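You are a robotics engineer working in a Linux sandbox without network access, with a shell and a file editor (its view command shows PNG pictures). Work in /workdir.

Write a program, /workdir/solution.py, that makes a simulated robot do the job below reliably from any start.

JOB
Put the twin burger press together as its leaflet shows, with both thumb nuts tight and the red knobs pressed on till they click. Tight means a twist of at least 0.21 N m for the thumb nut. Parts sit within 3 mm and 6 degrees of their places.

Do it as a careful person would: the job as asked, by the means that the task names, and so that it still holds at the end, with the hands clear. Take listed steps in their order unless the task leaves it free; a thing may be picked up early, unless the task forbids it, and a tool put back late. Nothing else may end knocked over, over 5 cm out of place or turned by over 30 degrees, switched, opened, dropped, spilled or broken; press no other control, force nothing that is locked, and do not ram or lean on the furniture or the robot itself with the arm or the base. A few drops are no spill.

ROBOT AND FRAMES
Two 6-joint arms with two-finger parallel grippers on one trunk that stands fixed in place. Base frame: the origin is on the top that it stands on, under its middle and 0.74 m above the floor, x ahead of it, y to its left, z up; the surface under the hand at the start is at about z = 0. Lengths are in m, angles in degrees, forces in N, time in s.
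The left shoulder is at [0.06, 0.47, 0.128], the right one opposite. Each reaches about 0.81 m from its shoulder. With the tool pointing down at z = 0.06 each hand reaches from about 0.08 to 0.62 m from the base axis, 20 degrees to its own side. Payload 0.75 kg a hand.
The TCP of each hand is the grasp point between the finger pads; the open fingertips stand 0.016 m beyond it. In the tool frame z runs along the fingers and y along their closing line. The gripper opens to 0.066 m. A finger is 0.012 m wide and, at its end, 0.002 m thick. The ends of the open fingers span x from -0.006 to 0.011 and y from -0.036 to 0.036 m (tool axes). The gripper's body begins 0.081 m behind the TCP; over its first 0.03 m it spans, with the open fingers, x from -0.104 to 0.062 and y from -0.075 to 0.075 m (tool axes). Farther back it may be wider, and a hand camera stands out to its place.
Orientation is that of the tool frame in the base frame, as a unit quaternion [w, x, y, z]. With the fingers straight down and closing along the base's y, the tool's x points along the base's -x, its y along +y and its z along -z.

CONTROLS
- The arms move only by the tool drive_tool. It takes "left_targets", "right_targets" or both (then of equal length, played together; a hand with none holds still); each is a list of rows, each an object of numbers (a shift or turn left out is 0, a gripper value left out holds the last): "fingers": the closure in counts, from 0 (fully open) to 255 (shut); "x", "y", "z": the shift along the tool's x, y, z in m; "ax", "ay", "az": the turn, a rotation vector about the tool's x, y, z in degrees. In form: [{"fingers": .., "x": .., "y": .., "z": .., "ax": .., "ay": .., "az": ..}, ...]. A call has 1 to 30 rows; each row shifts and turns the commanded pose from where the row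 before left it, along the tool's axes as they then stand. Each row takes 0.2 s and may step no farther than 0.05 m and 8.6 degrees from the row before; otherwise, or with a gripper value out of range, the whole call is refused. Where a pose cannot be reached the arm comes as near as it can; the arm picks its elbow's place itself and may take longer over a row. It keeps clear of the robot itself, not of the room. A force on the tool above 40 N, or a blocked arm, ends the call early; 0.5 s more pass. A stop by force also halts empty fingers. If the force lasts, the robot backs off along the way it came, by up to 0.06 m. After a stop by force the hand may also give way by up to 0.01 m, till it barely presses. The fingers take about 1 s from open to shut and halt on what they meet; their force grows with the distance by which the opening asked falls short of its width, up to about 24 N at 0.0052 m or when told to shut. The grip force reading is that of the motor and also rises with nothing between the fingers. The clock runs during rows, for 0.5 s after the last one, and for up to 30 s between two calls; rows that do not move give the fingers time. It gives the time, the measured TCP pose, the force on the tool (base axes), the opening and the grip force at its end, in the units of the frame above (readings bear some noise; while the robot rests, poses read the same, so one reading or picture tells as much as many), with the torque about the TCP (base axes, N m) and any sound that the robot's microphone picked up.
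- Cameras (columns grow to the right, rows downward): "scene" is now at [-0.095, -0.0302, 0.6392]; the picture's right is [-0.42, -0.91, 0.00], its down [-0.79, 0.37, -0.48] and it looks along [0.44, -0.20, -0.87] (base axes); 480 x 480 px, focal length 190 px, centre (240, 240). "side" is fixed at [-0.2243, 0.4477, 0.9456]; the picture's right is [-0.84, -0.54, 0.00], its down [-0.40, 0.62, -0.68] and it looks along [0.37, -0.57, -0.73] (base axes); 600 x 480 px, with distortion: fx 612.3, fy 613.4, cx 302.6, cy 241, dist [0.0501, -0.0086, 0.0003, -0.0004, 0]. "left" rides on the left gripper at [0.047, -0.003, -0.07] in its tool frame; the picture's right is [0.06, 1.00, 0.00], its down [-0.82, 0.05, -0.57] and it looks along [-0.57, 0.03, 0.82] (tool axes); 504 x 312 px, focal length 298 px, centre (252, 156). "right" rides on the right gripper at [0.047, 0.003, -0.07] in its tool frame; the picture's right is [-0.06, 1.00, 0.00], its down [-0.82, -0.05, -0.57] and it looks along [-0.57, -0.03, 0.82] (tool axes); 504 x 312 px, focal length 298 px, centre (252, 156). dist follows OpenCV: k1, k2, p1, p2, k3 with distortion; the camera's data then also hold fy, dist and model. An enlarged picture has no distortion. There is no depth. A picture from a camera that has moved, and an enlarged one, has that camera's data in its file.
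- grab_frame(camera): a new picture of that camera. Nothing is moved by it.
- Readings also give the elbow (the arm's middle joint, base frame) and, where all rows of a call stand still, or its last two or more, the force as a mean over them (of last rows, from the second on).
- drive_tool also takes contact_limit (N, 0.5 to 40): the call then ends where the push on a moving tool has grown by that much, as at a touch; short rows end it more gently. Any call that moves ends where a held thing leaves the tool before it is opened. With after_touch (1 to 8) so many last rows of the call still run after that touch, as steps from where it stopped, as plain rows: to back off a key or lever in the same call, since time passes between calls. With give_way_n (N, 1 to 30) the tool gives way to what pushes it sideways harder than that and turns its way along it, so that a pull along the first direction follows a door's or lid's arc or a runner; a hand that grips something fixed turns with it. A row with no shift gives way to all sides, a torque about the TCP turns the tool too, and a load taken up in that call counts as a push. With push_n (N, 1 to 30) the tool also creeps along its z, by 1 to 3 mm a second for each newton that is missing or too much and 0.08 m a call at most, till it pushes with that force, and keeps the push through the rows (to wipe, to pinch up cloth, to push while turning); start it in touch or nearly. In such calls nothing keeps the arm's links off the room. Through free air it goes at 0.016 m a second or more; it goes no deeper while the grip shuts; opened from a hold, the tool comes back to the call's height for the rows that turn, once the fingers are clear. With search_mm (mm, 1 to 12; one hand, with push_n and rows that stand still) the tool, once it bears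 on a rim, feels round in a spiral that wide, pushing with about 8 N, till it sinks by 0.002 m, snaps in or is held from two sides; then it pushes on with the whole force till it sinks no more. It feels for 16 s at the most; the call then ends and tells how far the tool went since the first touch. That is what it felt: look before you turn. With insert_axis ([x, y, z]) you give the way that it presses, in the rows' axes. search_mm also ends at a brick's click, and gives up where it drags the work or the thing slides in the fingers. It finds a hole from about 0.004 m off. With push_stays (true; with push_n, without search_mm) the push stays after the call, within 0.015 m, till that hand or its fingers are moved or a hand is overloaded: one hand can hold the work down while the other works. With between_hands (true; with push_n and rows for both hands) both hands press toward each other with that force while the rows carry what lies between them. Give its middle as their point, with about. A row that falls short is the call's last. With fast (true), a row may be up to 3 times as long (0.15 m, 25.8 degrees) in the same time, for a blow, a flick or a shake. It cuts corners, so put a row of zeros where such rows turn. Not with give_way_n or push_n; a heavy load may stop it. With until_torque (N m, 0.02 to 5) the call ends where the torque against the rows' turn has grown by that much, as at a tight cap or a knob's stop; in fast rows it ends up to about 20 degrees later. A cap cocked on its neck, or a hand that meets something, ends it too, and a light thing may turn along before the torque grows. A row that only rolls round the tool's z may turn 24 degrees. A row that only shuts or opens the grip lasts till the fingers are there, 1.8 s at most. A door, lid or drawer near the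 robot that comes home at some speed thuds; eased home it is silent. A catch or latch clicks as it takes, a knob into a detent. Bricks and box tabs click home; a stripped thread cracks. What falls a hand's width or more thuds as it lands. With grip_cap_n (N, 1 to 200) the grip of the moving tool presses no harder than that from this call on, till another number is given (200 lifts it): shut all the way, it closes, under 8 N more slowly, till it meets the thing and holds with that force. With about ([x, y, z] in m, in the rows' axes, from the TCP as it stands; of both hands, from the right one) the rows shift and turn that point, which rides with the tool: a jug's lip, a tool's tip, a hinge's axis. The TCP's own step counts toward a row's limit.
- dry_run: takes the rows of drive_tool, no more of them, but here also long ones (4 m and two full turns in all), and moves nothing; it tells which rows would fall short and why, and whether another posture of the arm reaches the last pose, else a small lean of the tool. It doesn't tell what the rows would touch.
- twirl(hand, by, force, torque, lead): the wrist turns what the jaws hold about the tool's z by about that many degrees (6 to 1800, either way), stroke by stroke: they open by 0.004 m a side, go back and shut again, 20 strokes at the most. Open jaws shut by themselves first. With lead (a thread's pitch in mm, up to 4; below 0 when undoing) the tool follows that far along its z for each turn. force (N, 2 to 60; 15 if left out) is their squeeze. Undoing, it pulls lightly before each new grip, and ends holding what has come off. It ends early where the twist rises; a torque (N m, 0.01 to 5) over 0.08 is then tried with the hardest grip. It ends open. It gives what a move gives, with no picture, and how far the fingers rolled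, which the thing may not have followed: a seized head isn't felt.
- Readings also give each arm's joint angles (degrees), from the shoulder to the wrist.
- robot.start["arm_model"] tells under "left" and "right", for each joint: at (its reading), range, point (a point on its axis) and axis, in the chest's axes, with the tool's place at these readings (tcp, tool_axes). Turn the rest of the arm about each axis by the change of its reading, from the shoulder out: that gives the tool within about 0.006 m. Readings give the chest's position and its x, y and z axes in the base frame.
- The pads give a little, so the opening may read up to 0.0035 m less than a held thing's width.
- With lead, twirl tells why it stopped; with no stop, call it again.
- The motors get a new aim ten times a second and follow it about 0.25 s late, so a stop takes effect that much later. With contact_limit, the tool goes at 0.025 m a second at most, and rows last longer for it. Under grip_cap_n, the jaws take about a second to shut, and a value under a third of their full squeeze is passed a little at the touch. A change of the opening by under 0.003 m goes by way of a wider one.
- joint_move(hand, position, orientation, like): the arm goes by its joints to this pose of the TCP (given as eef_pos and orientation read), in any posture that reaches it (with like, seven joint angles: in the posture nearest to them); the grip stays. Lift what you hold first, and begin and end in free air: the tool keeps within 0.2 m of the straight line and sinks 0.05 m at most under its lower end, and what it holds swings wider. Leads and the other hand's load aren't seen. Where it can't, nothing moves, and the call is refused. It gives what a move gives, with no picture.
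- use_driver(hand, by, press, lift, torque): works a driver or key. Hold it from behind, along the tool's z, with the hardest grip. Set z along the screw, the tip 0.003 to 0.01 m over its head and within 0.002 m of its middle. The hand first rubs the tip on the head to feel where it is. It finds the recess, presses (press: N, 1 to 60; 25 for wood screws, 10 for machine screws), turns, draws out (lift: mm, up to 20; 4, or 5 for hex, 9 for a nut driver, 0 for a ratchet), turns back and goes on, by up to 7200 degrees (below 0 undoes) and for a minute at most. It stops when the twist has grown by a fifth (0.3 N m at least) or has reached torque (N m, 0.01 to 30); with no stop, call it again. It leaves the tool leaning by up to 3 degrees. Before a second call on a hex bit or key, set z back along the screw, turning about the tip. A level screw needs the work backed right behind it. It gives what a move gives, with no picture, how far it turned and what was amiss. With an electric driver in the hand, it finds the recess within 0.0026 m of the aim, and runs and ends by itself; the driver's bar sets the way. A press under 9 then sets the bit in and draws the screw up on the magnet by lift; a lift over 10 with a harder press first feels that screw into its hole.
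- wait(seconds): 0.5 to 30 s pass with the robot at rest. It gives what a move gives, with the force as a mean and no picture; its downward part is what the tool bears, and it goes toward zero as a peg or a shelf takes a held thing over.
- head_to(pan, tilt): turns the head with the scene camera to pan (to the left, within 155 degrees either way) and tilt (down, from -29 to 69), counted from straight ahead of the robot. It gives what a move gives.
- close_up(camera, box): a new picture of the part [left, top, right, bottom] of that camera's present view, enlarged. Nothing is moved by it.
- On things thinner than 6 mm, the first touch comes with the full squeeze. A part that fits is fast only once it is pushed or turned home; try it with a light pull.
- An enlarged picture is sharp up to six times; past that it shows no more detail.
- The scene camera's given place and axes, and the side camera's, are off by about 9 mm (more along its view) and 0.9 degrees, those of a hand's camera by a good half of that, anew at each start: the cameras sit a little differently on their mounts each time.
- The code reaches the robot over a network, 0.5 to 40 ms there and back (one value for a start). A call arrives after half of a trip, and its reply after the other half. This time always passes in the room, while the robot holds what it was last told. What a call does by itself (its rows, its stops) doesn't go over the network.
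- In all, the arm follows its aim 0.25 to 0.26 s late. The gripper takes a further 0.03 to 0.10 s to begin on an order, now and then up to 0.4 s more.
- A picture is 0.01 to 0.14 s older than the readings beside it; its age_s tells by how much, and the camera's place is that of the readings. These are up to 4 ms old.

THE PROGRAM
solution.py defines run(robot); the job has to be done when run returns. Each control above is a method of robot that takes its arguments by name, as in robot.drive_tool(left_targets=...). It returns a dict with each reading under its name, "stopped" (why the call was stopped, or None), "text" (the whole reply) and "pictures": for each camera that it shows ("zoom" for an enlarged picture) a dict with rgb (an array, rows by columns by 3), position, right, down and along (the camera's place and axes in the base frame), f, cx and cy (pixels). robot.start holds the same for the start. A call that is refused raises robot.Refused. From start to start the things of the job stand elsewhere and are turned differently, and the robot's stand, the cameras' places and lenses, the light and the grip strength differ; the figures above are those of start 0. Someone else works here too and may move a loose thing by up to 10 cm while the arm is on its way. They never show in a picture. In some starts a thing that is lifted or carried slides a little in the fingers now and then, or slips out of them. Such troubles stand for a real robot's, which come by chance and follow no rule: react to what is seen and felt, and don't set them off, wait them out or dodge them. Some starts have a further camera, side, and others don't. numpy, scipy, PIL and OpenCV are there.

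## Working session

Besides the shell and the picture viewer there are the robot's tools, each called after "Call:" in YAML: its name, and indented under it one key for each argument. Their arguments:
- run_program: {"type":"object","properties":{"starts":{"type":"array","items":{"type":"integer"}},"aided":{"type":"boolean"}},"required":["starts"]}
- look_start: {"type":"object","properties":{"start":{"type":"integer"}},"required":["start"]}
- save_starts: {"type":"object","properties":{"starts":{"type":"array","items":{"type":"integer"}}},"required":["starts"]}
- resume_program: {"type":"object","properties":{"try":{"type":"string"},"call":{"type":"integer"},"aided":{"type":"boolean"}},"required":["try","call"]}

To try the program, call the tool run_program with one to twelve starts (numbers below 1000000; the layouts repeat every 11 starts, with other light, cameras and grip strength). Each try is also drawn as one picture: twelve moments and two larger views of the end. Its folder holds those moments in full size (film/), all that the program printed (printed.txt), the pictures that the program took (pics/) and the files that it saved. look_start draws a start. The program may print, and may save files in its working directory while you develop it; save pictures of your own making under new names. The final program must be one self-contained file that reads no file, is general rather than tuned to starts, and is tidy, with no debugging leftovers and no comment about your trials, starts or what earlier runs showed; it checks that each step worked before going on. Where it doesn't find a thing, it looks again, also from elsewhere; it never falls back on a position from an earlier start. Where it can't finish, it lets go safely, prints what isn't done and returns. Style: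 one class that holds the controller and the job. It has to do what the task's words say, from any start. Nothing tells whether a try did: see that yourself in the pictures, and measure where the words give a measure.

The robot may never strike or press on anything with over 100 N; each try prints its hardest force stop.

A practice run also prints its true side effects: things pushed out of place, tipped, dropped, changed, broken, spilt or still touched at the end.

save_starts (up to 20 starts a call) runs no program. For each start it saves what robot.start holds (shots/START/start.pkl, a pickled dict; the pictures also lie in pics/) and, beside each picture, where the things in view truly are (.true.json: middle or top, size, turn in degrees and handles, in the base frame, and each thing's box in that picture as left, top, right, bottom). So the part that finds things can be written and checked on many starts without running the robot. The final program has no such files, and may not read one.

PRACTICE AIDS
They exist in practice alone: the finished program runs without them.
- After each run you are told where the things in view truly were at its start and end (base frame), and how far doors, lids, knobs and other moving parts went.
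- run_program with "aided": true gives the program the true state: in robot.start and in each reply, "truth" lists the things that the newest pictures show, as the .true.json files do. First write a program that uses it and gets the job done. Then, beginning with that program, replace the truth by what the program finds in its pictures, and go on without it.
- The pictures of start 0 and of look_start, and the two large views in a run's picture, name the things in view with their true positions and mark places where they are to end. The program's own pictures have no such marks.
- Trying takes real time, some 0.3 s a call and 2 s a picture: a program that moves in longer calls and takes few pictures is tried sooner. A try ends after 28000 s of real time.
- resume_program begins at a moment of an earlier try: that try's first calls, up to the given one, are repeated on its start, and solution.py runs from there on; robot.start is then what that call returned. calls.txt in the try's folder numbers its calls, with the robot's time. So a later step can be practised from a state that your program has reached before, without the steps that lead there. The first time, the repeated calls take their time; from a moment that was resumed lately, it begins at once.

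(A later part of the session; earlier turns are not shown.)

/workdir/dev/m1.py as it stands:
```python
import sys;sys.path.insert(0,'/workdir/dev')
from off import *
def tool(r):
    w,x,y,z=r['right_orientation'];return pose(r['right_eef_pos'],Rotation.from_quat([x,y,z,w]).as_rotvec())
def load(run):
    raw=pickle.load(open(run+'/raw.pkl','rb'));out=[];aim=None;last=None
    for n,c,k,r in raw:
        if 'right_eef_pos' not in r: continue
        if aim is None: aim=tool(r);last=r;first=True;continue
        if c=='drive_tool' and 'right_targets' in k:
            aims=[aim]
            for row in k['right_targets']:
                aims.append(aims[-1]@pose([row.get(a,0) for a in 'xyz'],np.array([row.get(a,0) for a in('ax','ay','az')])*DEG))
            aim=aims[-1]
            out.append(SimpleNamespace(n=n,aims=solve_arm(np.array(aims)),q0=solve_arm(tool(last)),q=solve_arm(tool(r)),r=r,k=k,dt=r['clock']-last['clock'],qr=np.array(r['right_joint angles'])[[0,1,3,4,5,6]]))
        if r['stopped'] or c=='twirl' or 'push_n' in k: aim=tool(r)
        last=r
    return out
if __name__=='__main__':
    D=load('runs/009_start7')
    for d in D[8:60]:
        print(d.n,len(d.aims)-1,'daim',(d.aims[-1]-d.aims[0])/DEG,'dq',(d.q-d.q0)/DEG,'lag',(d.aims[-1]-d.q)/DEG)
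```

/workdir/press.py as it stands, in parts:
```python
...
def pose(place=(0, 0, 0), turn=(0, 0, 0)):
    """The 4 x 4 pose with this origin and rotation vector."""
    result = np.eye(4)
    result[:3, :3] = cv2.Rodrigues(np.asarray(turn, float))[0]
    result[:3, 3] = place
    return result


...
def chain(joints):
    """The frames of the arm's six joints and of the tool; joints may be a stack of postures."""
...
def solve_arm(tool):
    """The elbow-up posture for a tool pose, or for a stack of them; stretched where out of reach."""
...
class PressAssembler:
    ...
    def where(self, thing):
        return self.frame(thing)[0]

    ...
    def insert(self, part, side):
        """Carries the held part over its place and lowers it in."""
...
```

```bash
cd /workdir; cat > dev/m2.py <<'EOF'
import sys;sys.path.insert(0,'/workdir/dev')
from m1 import *
from scipy.optimize import least_squares
D=[d for d in load('runs/009_start7') if d.n<437]
A=np.array([chain(d.aims[-1])[-1] for d in D]);Q=np.array([d.q for d in D])
# last significant direction of each joint's aim
S=np.zeros((len(D),6));s=np.zeros(6);M=np.zeros((len(D),6))
for i,d in enumerate(D):
    a=d.aims;tail=a[-1]-a[max(0,len(a)-8)]
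    M[i]=(d.q-d.q0)/DEG
    s=np.where(abs(tail)>.3*DEG,np.sign(tail),s);S[i]=s
big=(abs(M)>1.0)&(np.sign(M)==S)
F=chain(Q);reach=np.hypot(*(F[-1][:,:2,3]-SHOULDER[:2]).T)
def lag(p): return (solve_arm(pose(p[:3],p[3:6])@A)-Q)/DEG
def res(p): return ((lag(p)-p[6:12]*S-p[12:18])*big).ravel()
p=least_squares(lambda p:np.r_[res(p),p[12:18]*.3],np.zeros(18),loss='soft_l1',f_scale=.2).x
print(p[:3]/MM,p[3:6]/DEG,'band',p[6:12],'bias',p[12:18])
L=lag(p)
for j in range(6):
    for sg in(1,-1):
        m=big[:,j]&(S[:,j]==sg)
        X=np.c_[np.ones(m.sum()),reach[m]-.35];c=np.linalg.lstsq(X,L[m,j],rcond=None)[0]
        print(j,sg,m.sum(),'mean',L[m,j].mean().round(2),'sd',L[m,j].std().round(2),'fit',c,'sd',(L[m,j]-X@c).std().round(2))
for i,d in enumerate(D):
    if 128<=d.n<=160 or 277<d.n<300: print(d.n,len(d.aims)-1,f'{d.dt:.1f} r{reach[i]:.2f}','da',(d.aims[-1]-d.aims[0])/DEG,'dq',M[i],'lag',L[i])
print(D[30].r['text'][:1500])
EOF
python3 dev/m2.py; cat runs/009_start7/pics/$(ls runs/009_start7/pics | grep right.json | head -1)
```

```text
[6.51 4.93 4.44] [ 0.79 -2.14  0.15] band [0.04 0.91 0.41 0.14 0.28 0.06] bias [ 0.   -1.03 -0.78  0.12  0.3  -0.09]
0 1 12 mean 0.04 sd 0.11 fit [0.04 0.28] sd 0.11
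0 -1 11 mean -0.05 sd 0.22 fit [-0.02 -1.52] sd 0.2
1 1 45 mean -0.11 sd 0.24 fit [-0.04 -1.62] sd 0.2
1 -1 27 mean -1.93 sd 0.63 fit [-1.77 -6.08] sd 0.34
2 1 39 mean -0.38 sd 0.26 fit [-0.36 -1.12] sd 0.25
2 -1 31 mean -1.18 sd 0.27 fit [-1.18 -0.1 ] sd 0.27
3 1 7 mean 0.27 sd 0.12 fit [0.25 0.95] sd 0.1
3 -1 4 mean -0.02 sd 0.11 fit [-0.05  1.34] sd 0.05
4 1 34 mean 0.56 sd 0.26 fit [0.54 0.5 ] sd 0.25
4 -1 71 mean 0.02 sd 0.31 fit [0.02 0.27] sd 0.31
5 1 13 mean 0.03 sd 0.32 fit [0.01 0.29] sd 0.32
5 -1 19 mean -0.15 sd 0.25 fit [-0.14 -0.4 ] sd 0.25
128 8 2.4 r0.36 da [ 0.6   4.13  1.84 -1.14 -2.9   0.99] dq [ 0.52  3.97  1.13 -0.98 -2.45  0.88] lag [ 0.15  0.13 -0.35  0.12 -0.12  0.19]
131 8 2.4 r0.36 da [-0.05  0.78  1.2   0.05 -2.33 -0.08] dq [ 0.08  0.83  1.14 -0.08 -2.29  0.02] lag [-0.02  0.06 -0.28  0.23 -0.15  0.12]
132 3 1.1 r0.36 da [-0.34  0.   -0.   -0.01  0.33 -0.43] dq [-0.51  0.04  0.25  0.2  -0.2  -0.52] lag [ 0.16  0.02 -0.54  0.04  0.39  0.19]
133 3 1.2 r0.36 da [ 0.58 -0.01  0.    0.02 -0.42  0.58] dq [ 0.29  0.04 -0.03 -0.01 -0.02  0.19] lag [ 0.44 -0.02 -0.5   0.04 -0.02  0.6 ]
134 3 1.1 r0.36 da [ 0.    0.    0.    0.   -0.1   0.05] dq [ 0.03  0.01  0.03  0.   -0.04  0.03] lag [ 0.41 -0.02 -0.54  0.04 -0.08  0.61]
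135 3 1.2 r0.36 da [-0.    0.    0.    0.   -0.12 -0.  ] dq [ 0.1   0.04  0.01 -0.   -0.06  0.1 ] lag [ 0.31 -0.07 -0.55  0.04 -0.14  0.51]
136 3 1.1 r0.36 da [-0.36  0.   -0.   -0.01 -0.09 -0.44] dq [-0.01  0.24 -0.16 -0.03  0.18  0.01] lag [-0.05 -0.31 -0.38  0.07 -0.41  0.06]
137 7 2.0 r0.36 da [-0.04  0.29  0.64 -0.04 -1.28 -0.02] dq [ 0.03  0.03  0.44 -0.18 -1.26  0.09] lag [-0.14 -0.06 -0.17  0.2  -0.43 -0.03]
140 6 2.0 r0.36 da [-0.14 -2.96 -1.75  0.52  3.02 -0.2 ] dq [-0.21 -0.79 -0.84  0.47  1.83 -0.15] lag [ 0.01 -2.21 -1.07  0.28  0.71 -0.1 ]
143 6 2.0 r0.36 da [ 0.03  1.75  1.11 -0.53 -0.9   0.46] dq [ 0.13  0.01  0.43 -0.37 -0.33  0.44] lag [-0.13 -0.48 -0.4   0.12  0.17 -0.08]
144 3 1.2 r0.36 da [-0.    0.    0.    0.   -0.16 -0.  ] dq [ 0.01 -0.02  0.07  0.   -0.05  0.01] lag [-0.14 -0.47 -0.47  0.12  0.06 -0.09]
145 3 1.1 r0.36 da [ 0.   -0.    0.    0.   -0.22 -0.  ] dq [-0.01  0.01  0.03  0.   -0.04 -0.01] lag [-0.13 -0.47 -0.5   0.11 -0.12 -0.07]
146 3 1.1 r0.36 da [-0.   -0.    0.    0.   -0.24 -0.  ] dq [ 0.   -0.    0.05 -0.14 -0.38  0.32] lag [-0.13 -0.47 -0.55  0.25  0.02 -0.4 ]
147 3 1.2 r0.36 da [ 0.32 -0.    0.    0.    0.31 -0.54] dq [-0.03  0.04 -0.05  0.19  0.09 -0.79] lag [ 0.23 -0.5  -0.51  0.06  0.23 -0.14]
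148 3 1.1 r0.36 da [ 0.    0.    0.    0.   -0.    0.78] dq [-0.02  0.06 -0.08  0.04  0.13  0.27] lag [ 0.25 -0.56 -0.43  0.02  0.11  0.37]
149 9 2.4 r0.37 da [-0.05  0.87  0.67  0.12 -1.7  -0.12] dq [ 0.1   0.69  0.11 -0.07 -1.03  0.2 ] lag [ 0.07 -0.39  0.12  0.2  -0.55  0.07]
152 6 2.0 r0.36 da [-0.4  -2.97 -1.46  0.43  2.75 -0.51] dq [-0.29 -1.32 -0.04  0.51  1.33 -0.58] lag [ 0.04 -2.02 -1.28  0.15  0.82  0.12]
155 6 2.0 r0.36 da [ 0.43  2.41 -0.23 -0.74 -0.07  0.7 ] dq [ 0.25  0.19 -0.26 -0.47  0.31  0.7 ] lag [ 0.17  0.19 -1.27 -0.12  0.48  0.11]
156 3 1.2 r0.36 da [-0.32  0.   -0.   -0.   -0.33 -0.41] dq [-0.07  0.29 -0.26  0.   -0.03 -0.08] lag [-0.08 -0.1  -1.01 -0.13  0.18 -0.24]
157 3 1.1 r0.36 da [ 0.    0.    0.   -0.01  0.55  0.  ] dq [ 0.03 -0.01 -0.02 -0.33  0.26  0.09] lag [-0.11 -0.09 -0.98  0.21  0.47 -0.33]
158 3 1.1 r0.36 da [ 0.42 -0.    0.    0.01  0.08  0.61] dq [ 0.19  0.07 -0.15  0.08  0.28  0.16] lag [ 0.13 -0.16 -0.83  0.12  0.26  0.13]
159 3 1.2 r0.36 da [-0.33  0.   -0.   -0.01 -0.    0.01] dq [-0.13  0.03 -0.01  0.   -0.01  0.12] lag [-0.07 -0.19 -0.82  0.12  0.27  0.01]
160 3 1.1 r0.36 da [ 0.32 -0.    0.    0.01  0.04 -0.47] dq [ 0.04  0.04 -0.06  0.05  0.13 -0.23] lag [ 0.21 -0.23 -0.76  0.07  0.19 -0.22]
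278 8 2.5 r0.36 da [-0.92  1.    3.78  0.69 -4.9  -1.24] dq [-0.78  0.84  3.73  0.77 -4.8  -1.22] lag [-0.17 -0.06 -0.47  0.17  0.08 -0.09]
281 8 2.4 r0.36 da [ 0.43  0.63  1.31 -0.46 -1.84  0.53] dq [ 0.24  0.78  1.14 -0.48 -1.76  0.35] lag [-0.01 -0.2  -0.31  0.16  0.02  0.1 ]
282 3 1.1 r0.36 da [ 0.2  -0.    0.    0.    0.37  0.2 ] dq [0.18 0.05 0.05 0.09 0.01 0.63] lag [ 0.01 -0.25 -0.36  0.07  0.38 -0.34]
283 3 1.1 r0.36 da [-0.31  0.   -0.   -0.01 -0.   -0.89] dq [-0.04  0.05  0.03 -0.01  0.17 -0.52] lag [-0.26 -0.3  -0.38  0.09  0.22 -0.71]
284 3 1.2 r0.36 da [ 0.    0.    0.    0.   -0.44 -0.  ] dq [-0.03  0.03  0.12  0.02 -0.13 -0.62] lag [-0.23 -0.34 -0.5   0.07 -0.1  -0.09]
285 3 1.1 r0.36 da [-0.    0.    0.    0.   -0.22  0.96] dq [-0.03  0.01  0.14 -0.1  -0.65  1.12] lag [-0.2  -0.35 -0.65  0.16  0.34 -0.25]
286 3 1.2 r0.36 da [ 0.38 -0.    0.    0.    0.5  -0.78] dq [ 0.31 -0.04  0.1  -0.01  0.05 -0.42] lag [-0.13 -0.31 -0.75  0.16  0.78 -0.6 ]
287 8 2.1 r0.36 da [-0.71  0.38  0.99  0.73 -1.65 -0.6 ] dq [-0.49  0.2   0.53  0.56 -0.75 -0.82] lag [-0.37 -0.15 -0.28  0.35 -0.12 -0.38]
290 6 2.0 r0.36 da [-0.07 -2.61 -2.5  -0.54  3.1   0.05] dq [-0.15 -0.69 -1.46 -0.19  2.26 -0.09] lag [-0.21 -2.05 -1.3  -0.    0.68 -0.24]
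293 6 2.0 r0.36 da [ 0.42  1.59  1.49  0.01 -1.45  0.49] dq [ 0.35 -0.01  0.81 -0.21 -1.08  0.36] lag [-0.18 -0.46 -0.64  0.21  0.33 -0.1 ]
294 3 1.1 r0.36 da [-0.3   0.   -0.   -0.01 -0.05 -0.4 ] dq [-0.07  0.02  0.04  0.01 -0.05 -0.08] lag [-0.42 -0.48 -0.68  0.21  0.34 -0.43]
295 10 2.6 r0.36 da [-0.12  0.69  1.24  0.58 -1.93 -0.22] dq [-0.28  0.39  0.94  0.34 -1.63 -0.18] lag [-0.29 -0.19 -0.38  0.44  0.04 -0.47]
298 6 2.0 r0.36 da [ 0.39 -2.41 -2.77 -0.53  3.58  0.61] dq [ 0.12 -0.56 -1.92 -0.02  2.94  0.25] lag [ 0.06 -2.01 -1.21 -0.08  0.66 -0.11]
clock: 88.2
left_eef_pos: [0.3956, 0.4702, 0.2042]
left_orientation: [-0.004, 0.002, 1.0, 0.001]
left_contact_force: [0.0, 0.1, -1.1]
left_mean force: [0.03, -0.01, 0.03]
left_ft_torque: [-0.01, -0.03, 0.02]
left_grip_width: 0.066
left_gripper_force: 0.0
left_joint angles: [0.0, -4.0, 0.0, 99.2, -0.1, 85.3, -0.2]
left_elbow: [0.0992, 0.47, 0.431]
right_eef_pos: [0.3048, -0.208, 0.0954]
right_orientation: [-0.022, 0.494, 0.869, 0.03]
right_contact_force: [0.2, 0.6, -1.4]
right_mean force: [0.94, 0.31, -2.19]
right_ft_torque: [0.05, -0.06, 0.02]
right_grip_width: 0.066
right_gripper_force: 0.1
right_joint angles: [45.1, 3.6, 0.0, 111.8, 3.8, 62.0, 102.6]
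right_elbow: [0.1148, -0.415, 0.4239]
right joints allow a turn about the tool's z of: [70.0, -270.0]
chest position: [-0.0, -0.0001, 0.1281]
chest axes: [[1.0, 0.0, 0.0], [0.0, 1.0, 0.0], [0.0, 0.0, 1.0]]
head pan, tilt: [-29.9, 54.0]
{"position": [0.3487, -0.468, 0.2752], "right": [0.0592, 0.9982, -0.0009], "down": [0.8226, -0.0483, 0.5666], "along": [0.5656, -0.0343, -0.824], "f": 298.2, "cx": 252.0, "cy": 156.0, "age_s": 0.039}
```

```bash
cd /workdir; python3 -c "
import pickle,glob
for f in sorted(glob.glob('shots/*/start.pkl'),key=lambda s:int(s.split('/')[1])):
    s=pickle.load(open(f,'rb'));print(f.split('/')[1],s['left_eef_pos'],s['left_orientation'],s['right_eef_pos'],s['right_orientation'])
"; cat dev/t1.py; sed -n 1,60p dev/lab.py | grep -n "def \|return" ; cat dev/collect1.py | head -60
```

```text
0 [0.3961, 0.4704, 0.2048] [-0.003, 0.001, 1.0, -0.001] [0.3414, -0.4575, 0.3216] [-0.004, -0.001, 1.0, -0.002]
1 [0.2898, 0.0173, 0.2174] [-0.004, 0.0, 1.0, 0.007] [0.3892, -0.34, 0.2202] [-0.004, -0.002, 1.0, -0.003]
2 [0.396, 0.4699, 0.2046] [-0.005, -0.001, 1.0, 0.001] [0.3956, -0.4704, 0.2039] [-0.006, 0.0, 1.0, 0.0]
3 [0.396, 0.4699, 0.2496] [-0.005, 0.0, 1.0, 0.001] [0.3951, -0.4127, 0.2545] [-0.003, -0.001, 1.0, -0.002]
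4 [0.2899, 0.0138, 0.2179] [-0.004, 0.0, 1.0, 0.007] [0.3091, -0.282, 0.3416] [-0.004, -0.002, 1.0, -0.003]
5 [0.3963, 0.4698, 0.2045] [-0.004, 0.003, 1.0, 0.001] [0.3957, -0.4708, 0.2045] [-0.004, 0.0, 1.0, 0.0]
6 [0.3958, 0.4704, 0.2047] [-0.004, 0.001, 1.0, 0.001] [0.3957, -0.4695, 0.2044] [-0.004, 0.001, 1.0, -0.001]
7 [0.3959, 0.4707, 0.2047] [-0.004, 0.001, 1.0, 0.001] [0.3957, -0.4696, 0.2045] [-0.005, 0.0, 1.0, -0.001]
8 [0.2902, -0.006, 0.2176] [-0.003, 0.001, 1.0, 0.007] [0.3955, -0.4701, 0.2156] [-0.004, -0.003, 1.0, -0.002]
9 [0.2902, 0.0001, 0.2179] [-0.003, 0.0, 1.0, 0.007] [0.3075, -0.3389, 0.3169] [-0.003, -0.001, 1.0, -0.003]
10 [0.3964, 0.4706, 0.2508] [-0.003, 0.0, 1.0, 0.0] [0.3007, -0.3637, 0.2557] [-0.003, -0.001, 1.0, 0.0]
11 [0.3963, 0.4702, 0.2456] [-0.004, 0.001, 1.0, -0.001] [0.3247, -0.4049, 0.2499] [-0.003, -0.001, 1.0, -0.002]
12 [0.353, 0.0327, 0.217] [-0.004, 0.001, 1.0, 0.007] [0.399, -0.3756, 0.2669] [-0.005, -0.001, 1.0, -0.002]
13 [0.3957, 0.4699, 0.2046] [-0.005, -0.001, 1.0, 0.001] [0.3956, -0.4706, 0.2039] [-0.006, 0.0, 1.0, 0.0]
14 [0.3962, 0.4701, 0.2604] [-0.004, -0.001, 1.0, 0.002] [0.297, -0.3818, 0.2649] [-0.002, -0.001, 1.0, -0.002]
15 [0.3954, 0.4703, 0.2042] [-0.006, 0.0, 1.0, 0.001] [0.3038, -0.288, 0.3383] [-0.004, -0.001, 1.0, -0.002]
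16 [0.2905, -0.0004, 0.2177] [-0.003, 0.001, 1.0, 0.007] [0.396, -0.4708, 0.2128] [-0.004, 0.0, 1.0, 0.0]
17 [0.3958, 0.4706, 0.2047] [-0.005, 0.001, 1.0, 0.001] [0.3957, -0.4696, 0.2046] [-0.004, 0.001, 1.0, -0.001]
18 [0.396, 0.4703, 0.2049] [-0.004, 0.002, 1.0, 0.0] [0.3959, -0.4695, 0.2045] [-0.005, 0.0, 1.0, -0.001]
19 [0.3957, 0.4704, 0.2048] [-0.003, 0.001, 1.0, -0.001] [0.3956, -0.4698, 0.2044] [-0.005, -0.003, 1.0, -0.001]
from off import *
import time
class Off(PressAssembler):
    def reachable(s,t): return True
ims=[]
for s in map(int,sys.argv[1:]):
    run=f'/workdir/runs/007_start{s}';P=lab.loadpics(run);T=truth(run);A=Off(types.SimpleNamespace(start=P[0]['st']));t0=time.time()
    V=[dev(A,p) for p in P if p['tag']=='survey']
    ok=A.find([A.base]+A.parts,V);t1=time.time()
    # stand-in for the hand calibration: tie the head to the true base pose
    B=tpose([t for t in T if t['name']=='press base'][0]);A.put(A.base,None,B,(.3,.01,.01,.3));A.covariance[12:18,12:18]+=np.diag([10*MM]*3+[DEG]*3)**2
    A.fit(V,[A.base],.04);A.find(A.parts,V)
    A.survey_view=A.table_view(V);A.map_room();t2=time.time();o=''
    for p in A.parts:
        if p.pose is None: o+=f' {p.kind}:LOST';continue
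        t=A.grasp_for(p)
        if t is None: o+=f' {p.kind}{(p.pose[:2,3]/MM).round()}:NONE';continue
        q=solve_arm(t);o+=f' {p.kind[:2]}({q[5]/DEG:.0f},{np.arccos(min(1,-t[2,2]))/DEG:.0f},{A.clearance(q,A.gape(p),[p]):.1f})'
    print(s,ok,f'wall {A.wall:.3f} {t1-t0:.0f}s {time.time()-t2:.0f}s',o)
    h=(A.room<0).sum(2)*VOXEL;c,_=None,None
    ims.append(cv2.applyColorMap((h*900).clip(0,255).astype(np.uint8),cv2.COLORMAP_JET)[::-1,::-1].copy())
save(ims,4,2.2,sys.argv[1:])
3:def Rv(v): return Rot.from_rotvec(v).as_matrix()
4:def Rz(a): return Rv([0,0,a])
5:def Ry(a): return Rv([0,a,0])
6:def Rx(a): return Rv([a,0,0])
7:def rv(R): return Rot.from_matrix(R).as_rotvec()
8:def Rq(q): return Rot.from_quat([q[1],q[2],q[3],q[0]]).as_matrix()
13:def fk(h,q,full=False):
16:    if full: return p,R6,[SH[h],SH[h],e,w,w,w],[R1[:,2],R2[:,1],R3[:,1],R4[:,2],R5[:,1],R6[:,2]]
17:    return p,R6
18:def ik(h,p,R):
24:    return np.array([q1,q2,q3,np.arctan2(M[1,2],M[0,2]),np.arccos(np.clip(M[2,2],-1,1)),np.arctan2(M[2,1],-M[2,0])])
25:def down(yaw): return Rz(yaw*D)@Ry(np.pi)
27:    def __init__(s,robot):
29:    def say(s,*a): print(*a,file=s.f)
30:    def call(s,name,**k):
34:        return r
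35:    def pose(s,h): return np.array(s.st[h+'_eef_pos']),Rq(s.st[h+'_orientation'])
36:    def q(s,h): return np.delete(np.array(s.st[h+'_joint angles']),2)*D*SG[h]
37:    def rows(s,P,Rs):
42:        return out
43:    def drive(s,h,rows,**k):
47:        return r
48:    def line(s,h,p,R,v=0.025,**k):
51:        return s.drive(h,s.rows([p0+(p-p0)*u for u in t],[R0@Rv(a*u) for u in t]),**k)
52:    def arc(s,h,p,R):
56:        return s.drive(h,s.rows([t[0] for t in T],[t[1] for t in T]))
57:    def go(s,h,p,R,n=1):
60:    def pic(s,cam,box=None,tag=''):
import sys; sys.path.insert(0,'/workdir/dev')
from lab import *
def run(robot):
    s=Lab(robot);h='right'
    T={}
    for t in robot.start['truth']: T.setdefault(t['name'],[]).append(t)
    s.log.append(('truth',None,robot.start['truth']))
    def safe(h,p,R):
        q=ik(h,p,R);sg=1 if h=='right' else -1
        return np.linalg.norm(fk(h,q)[0]-p)<1e-4 and q[2]>25*D and abs(q[5])<165*D and (h=='left' or (np.sin(max(q[0],0))*(.32*np.sin(-q[1])+.02)+.045*abs(np.cos(q[0]))<.115 and p[1]>-.48)) and p[0]<.42 and np.hypot(*(p-SH[h])[:2])>.2 and np.hypot(*p[:2])>.16
    def shot(h,p,R,tag,zoom):
        if not safe(h,p,R): return False
        s.go(h,p,R,0);s.drive(h,[{}]*2)
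        f=s.pic(h,tag=tag)
        for X,w in zoom:
            u=project(f,X);u=np.clip(u,[w,w*.62],[504-w,312-w*.62])
            s.pic(h,[u[0]-w,u[1]-w*.62,u[0]+w,u[1]+w*.62],tag=tag)
        return True
    def look(h,c,yaw,z,lean,back,tag,zoom):
        R=down(yaw)@Ry(-lean*D);return shot(h,c-R[:,2]*z+R[:,0]*back,R,tag,zoom)
    try:
        s.go('left',[.34,.47,.25],down(0),0);s.go('right',[.34,-.44,.27],down(0),0)
        s.call('head_to',pan=-30,tilt=54)
        f=s.pic('scene',tag='survey')
        for x in(.12,.42):
            for y in(.06,-.2,-.47):
                u=project(f,[x,y,0]);w=f['f']*.29;s.pic('scene',[u[0]-w,u[1]-w,u[0]+w,u[1]+w],'survey')
        s.go('right',[.33,-.35,.22],down(90),0);s.go('left',[.25,.1,.22],down(-90),0)
        for a in('right','left'):
            for g in(128,0):
                s.drive(a,[{'fingers':g}]);s.pic(a,[112,30,392,203],'fingers')
        b=np.array(T['press base'][0]['centre'])*[1,1,0]
        for p,yaw,lean in[([.25,.1,.2],-90,0),([.15,.05,.15],-60,0),([.35,.02,.15],-120,0),([.25,-.03,.18],-90,-15),([.22,.2,.2],-80,10)]:
            R=down(yaw)@Ry(-lean*D);shot('left',np.array(p),R,'base',[(b+[0,0,.04],110)])
        s.go('left',[.34,.47,.25],down(0),0)
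        for yaw,z,lean,back in [(0,.2,0,.05),(-60,.16,0,.04),(0,.2,20,.03),(0,.2,-20,.03),(60,.15,0,.04),(120,.2,0,.05),(180,.2,0,.05),(90,.3,0,.08),(90,.2,-20,.03)]:
            look(h,b,yaw,z,lean,back,'base',[(b+[0,0,.04],140)])
        for p in([.25,.03,.14],[.38,-.05,.14],[.13,-.12,.14],[.4,-.42,.14],[.28,-.45,.14]):
            p=np.array(p);yaw=np.degrees(np.arctan2(*(b-p)[1::-1]));a=np.degrees(ik(h,p,down(0))[0]);yaw=a+np.clip((yaw-a+180)%360-180,-160,160)
            shot(h,p,down(yaw),'base',[(b+[0,0,.04],120)])
        for k in('mould ring','mould disc','press plunger','thumb nut','push knob','press bridge'):
            for t in T[k]:
                c=np.array(t['centre']);a=np.degrees(ik(h,c+[0,0,.1],down(0))[0])
                for lean,back,yaw in((0,.03,a),(0,.05,a+90),(0,.07,a+160)):
                    if look(h,c*[1,1,0],yaw,.135,lean,back,k,[(c,110 if k=='press bridge' else 70)]): break
    finally: s.save()
```

```bash
cd /workdir; python3 -c "
import pickle
r=pickle.load(open('runs/009_start7/raw.pkl','rb'))
for n,c,k,rep in r:
    if 'right_eef_pos' in rep and (n in(568,571,572,573,611,614,615,616) or 435<=n<=445 or 502<=n<=513): print(n,c,rep['right_eef_pos'],rep['right_joint angles'],rep['right_contact_force'],rep.get('right_mean force'),rep['right_ft_torque'],rep['right_grip_width'],rep.get('heard'))
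print([k for k in r[441][3] if not k.startswith(('left','right_'))])
"; cat runs/009_start7/printed.txt | head -30
```

```text
435 drive_tool [0.3085, -0.1526, 0.1229] [50.3, 9.3, 0.0, 98.7, 3.6, 69.1, 127.7] [-0.1, 0.3, 1.2] [0.39, -0.23, 1.08] [-0.06, 0.07, 0.02] 0.029 None
438 twirl [0.3072, -0.1544, 0.1227] [50.3, 9.5, 0.0, 98.4, 3.6, 70.1, 144.9] [1.1, 1.4, 0.1] [1.16, 1.59, 0.63] [0.02, -0.1, 0.01] 0.0455 None
440 twirl [0.303, -0.1524, 0.1101] [50.9, 10.2, 0.0, 100.0, 3.6, 67.9, 152.2] [-1.1, -0.8, -1.2] [-0.98, -0.84, -1.33] [0.08, -0.06, 0.03] 0.0446 None
442 twirl [0.3036, -0.1523, 0.1155] [51.1, 9.6, 0.0, 99.6, 3.2, 68.4, 41.8] [0.6, -0.9, 0.3] [-0.62, -0.54, -0.35] [0.08, 0.01, -0.01] 0.066 None
444 drive_tool [0.3035, -0.1521, 0.1155] [51.0, 9.6, 0.0, 99.6, 3.2, 68.4, 41.8] [-0.3, -1.0, 0.1] [-0.54, -0.25, -0.13] [0.02, -0.06, 0.0] 0.0419 None
445 drive_tool [0.304, -0.1511, 0.155] [50.9, 8.1, 0.0, 93.8, 3.5, 76.2, 41.2] [-0.8, -0.6, -2.4] [-0.02, 0.09, -2.0] [0.08, -0.12, 0.01] 0.0419 None
502 drive_tool [0.2969, -0.3314, 0.1257] [23.9, -20.1, 0.0, 131.9, 10.6, 56.5, -45.5] [-3.3, -1.4, 7.2] [-2.26, -1.31, 6.87] [-0.07, 0.23, 0.03] 0.0287 None
506 twirl [0.2954, -0.3313, 0.1196] [24.1, -19.4, 0.0, 132.5, 10.6, 56.0, 150.1] [0.0, 0.4, -0.5] [0.65, 0.34, -0.15] [-0.01, -0.1, 0.01] 0.0446 None
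508 twirl [0.2946, -0.3313, 0.1185] [24.5, -19.5, 0.0, 132.7, 10.1, 55.7, 147.5] [0.0, 0.4, 0.9] [0.29, 0.19, -0.58] [-0.05, 0.03, 0.02] 0.0446 None
510 twirl [0.2946, -0.3323, 0.1186] [24.5, -19.6, 0.0, 132.8, 9.8, 55.7, 5.4] [-0.2, -0.1, -0.5] [-0.53, -0.22, -0.69] [0.02, -0.07, -0.02] 0.0436 None
512 drive_tool [0.2946, -0.3323, 0.1187] [24.5, -19.6, 0.0, 132.8, 9.8, 55.7, 5.1] [-0.9, -0.1, -0.9] [-0.59, -0.18, -0.41] [0.05, -0.07, -0.05] 0.0416 None
513 drive_tool [0.2928, -0.3323, 0.1607] [24.6, -22.6, 0.0, 126.8, 9.1, 64.9, 6.3] [0.5, 0.0, -1.6] [0.4, 0.04, -2.48] [0.06, -0.1, 0.0] 0.0416 None
568 drive_tool [0.2983, -0.2056, 0.1442] [47.2, -0.9, 0.0, 107.5, 1.4, 69.5, 125.0] [-1.0, 1.0, 1.1] [-1.51, -0.02, 2.0] [-0.1, 0.08, -0.02] 0.0304 None
571 drive_tool [0.2987, -0.2041, 0.1379] [47.3, -0.9, 0.0, 108.8, 1.5, 67.2, 124.9] [-6.7, -5.4, 26.8] [-6.08, -4.38, 23.22] [-0.19, 0.36, 0.02] 0.0304 snap
572 drive_tool [0.2992, -0.2047, 0.1277] [47.2, 0.1, 0.0, 109.6, 1.5, 66.1, 124.8] [-0.1, 0.4, 1.8] [-0.85, -0.3, 5.22] [-0.06, 0.08, 0.0] 0.0446 None
573 drive_tool [0.3001, -0.206, 0.1562] [47.0, 0.0, 0.0, 104.0, 1.3, 74.2, 124.5] [0.8, -0.6, -3.2] [0.67, 0.38, -2.24] [0.05, -0.03, 0.04] 0.0446 None
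611 drive_tool [0.2969, -0.2738, 0.1465] [37.3, -9.7, 0.0, 116.8, 3.7, 69.3, -26.5] [-1.5, -0.7, 1.5] [-1.05, -0.33, 2.02] [-0.06, 0.09, 0.0] 0.0304 None
614 drive_tool [0.2977, -0.271, 0.138] [37.7, -9.6, 0.0, 118.5, 3.8, 66.2, -26.5] [-6.5, -2.4, 26.2] [-5.82, -2.6, 22.43] [-0.18, 0.3, 0.05] 0.0304 snap
615 drive_tool [0.2975, -0.2722, 0.1277] [37.5, -8.3, 0.0, 119.1, 3.8, 65.5, -26.7] [0.2, 0.7, 1.3] [-0.83, -0.18, 5.22] [-0.06, 0.07, 0.01] 0.0446 None
616 drive_tool [0.297, -0.274, 0.1583] [37.2, -8.8, 0.0, 113.5, 3.7, 74.2, -26.9] [-0.1, 0.6, -1.4] [0.34, 0.39, -2.13] [0.11, -0.06, -0.03] 0.0446 None
['stopped', 'text', 'clock', 'chest position', 'chest axes', 'head pan, tilt', 'fingers rolled', 'strokes']
```

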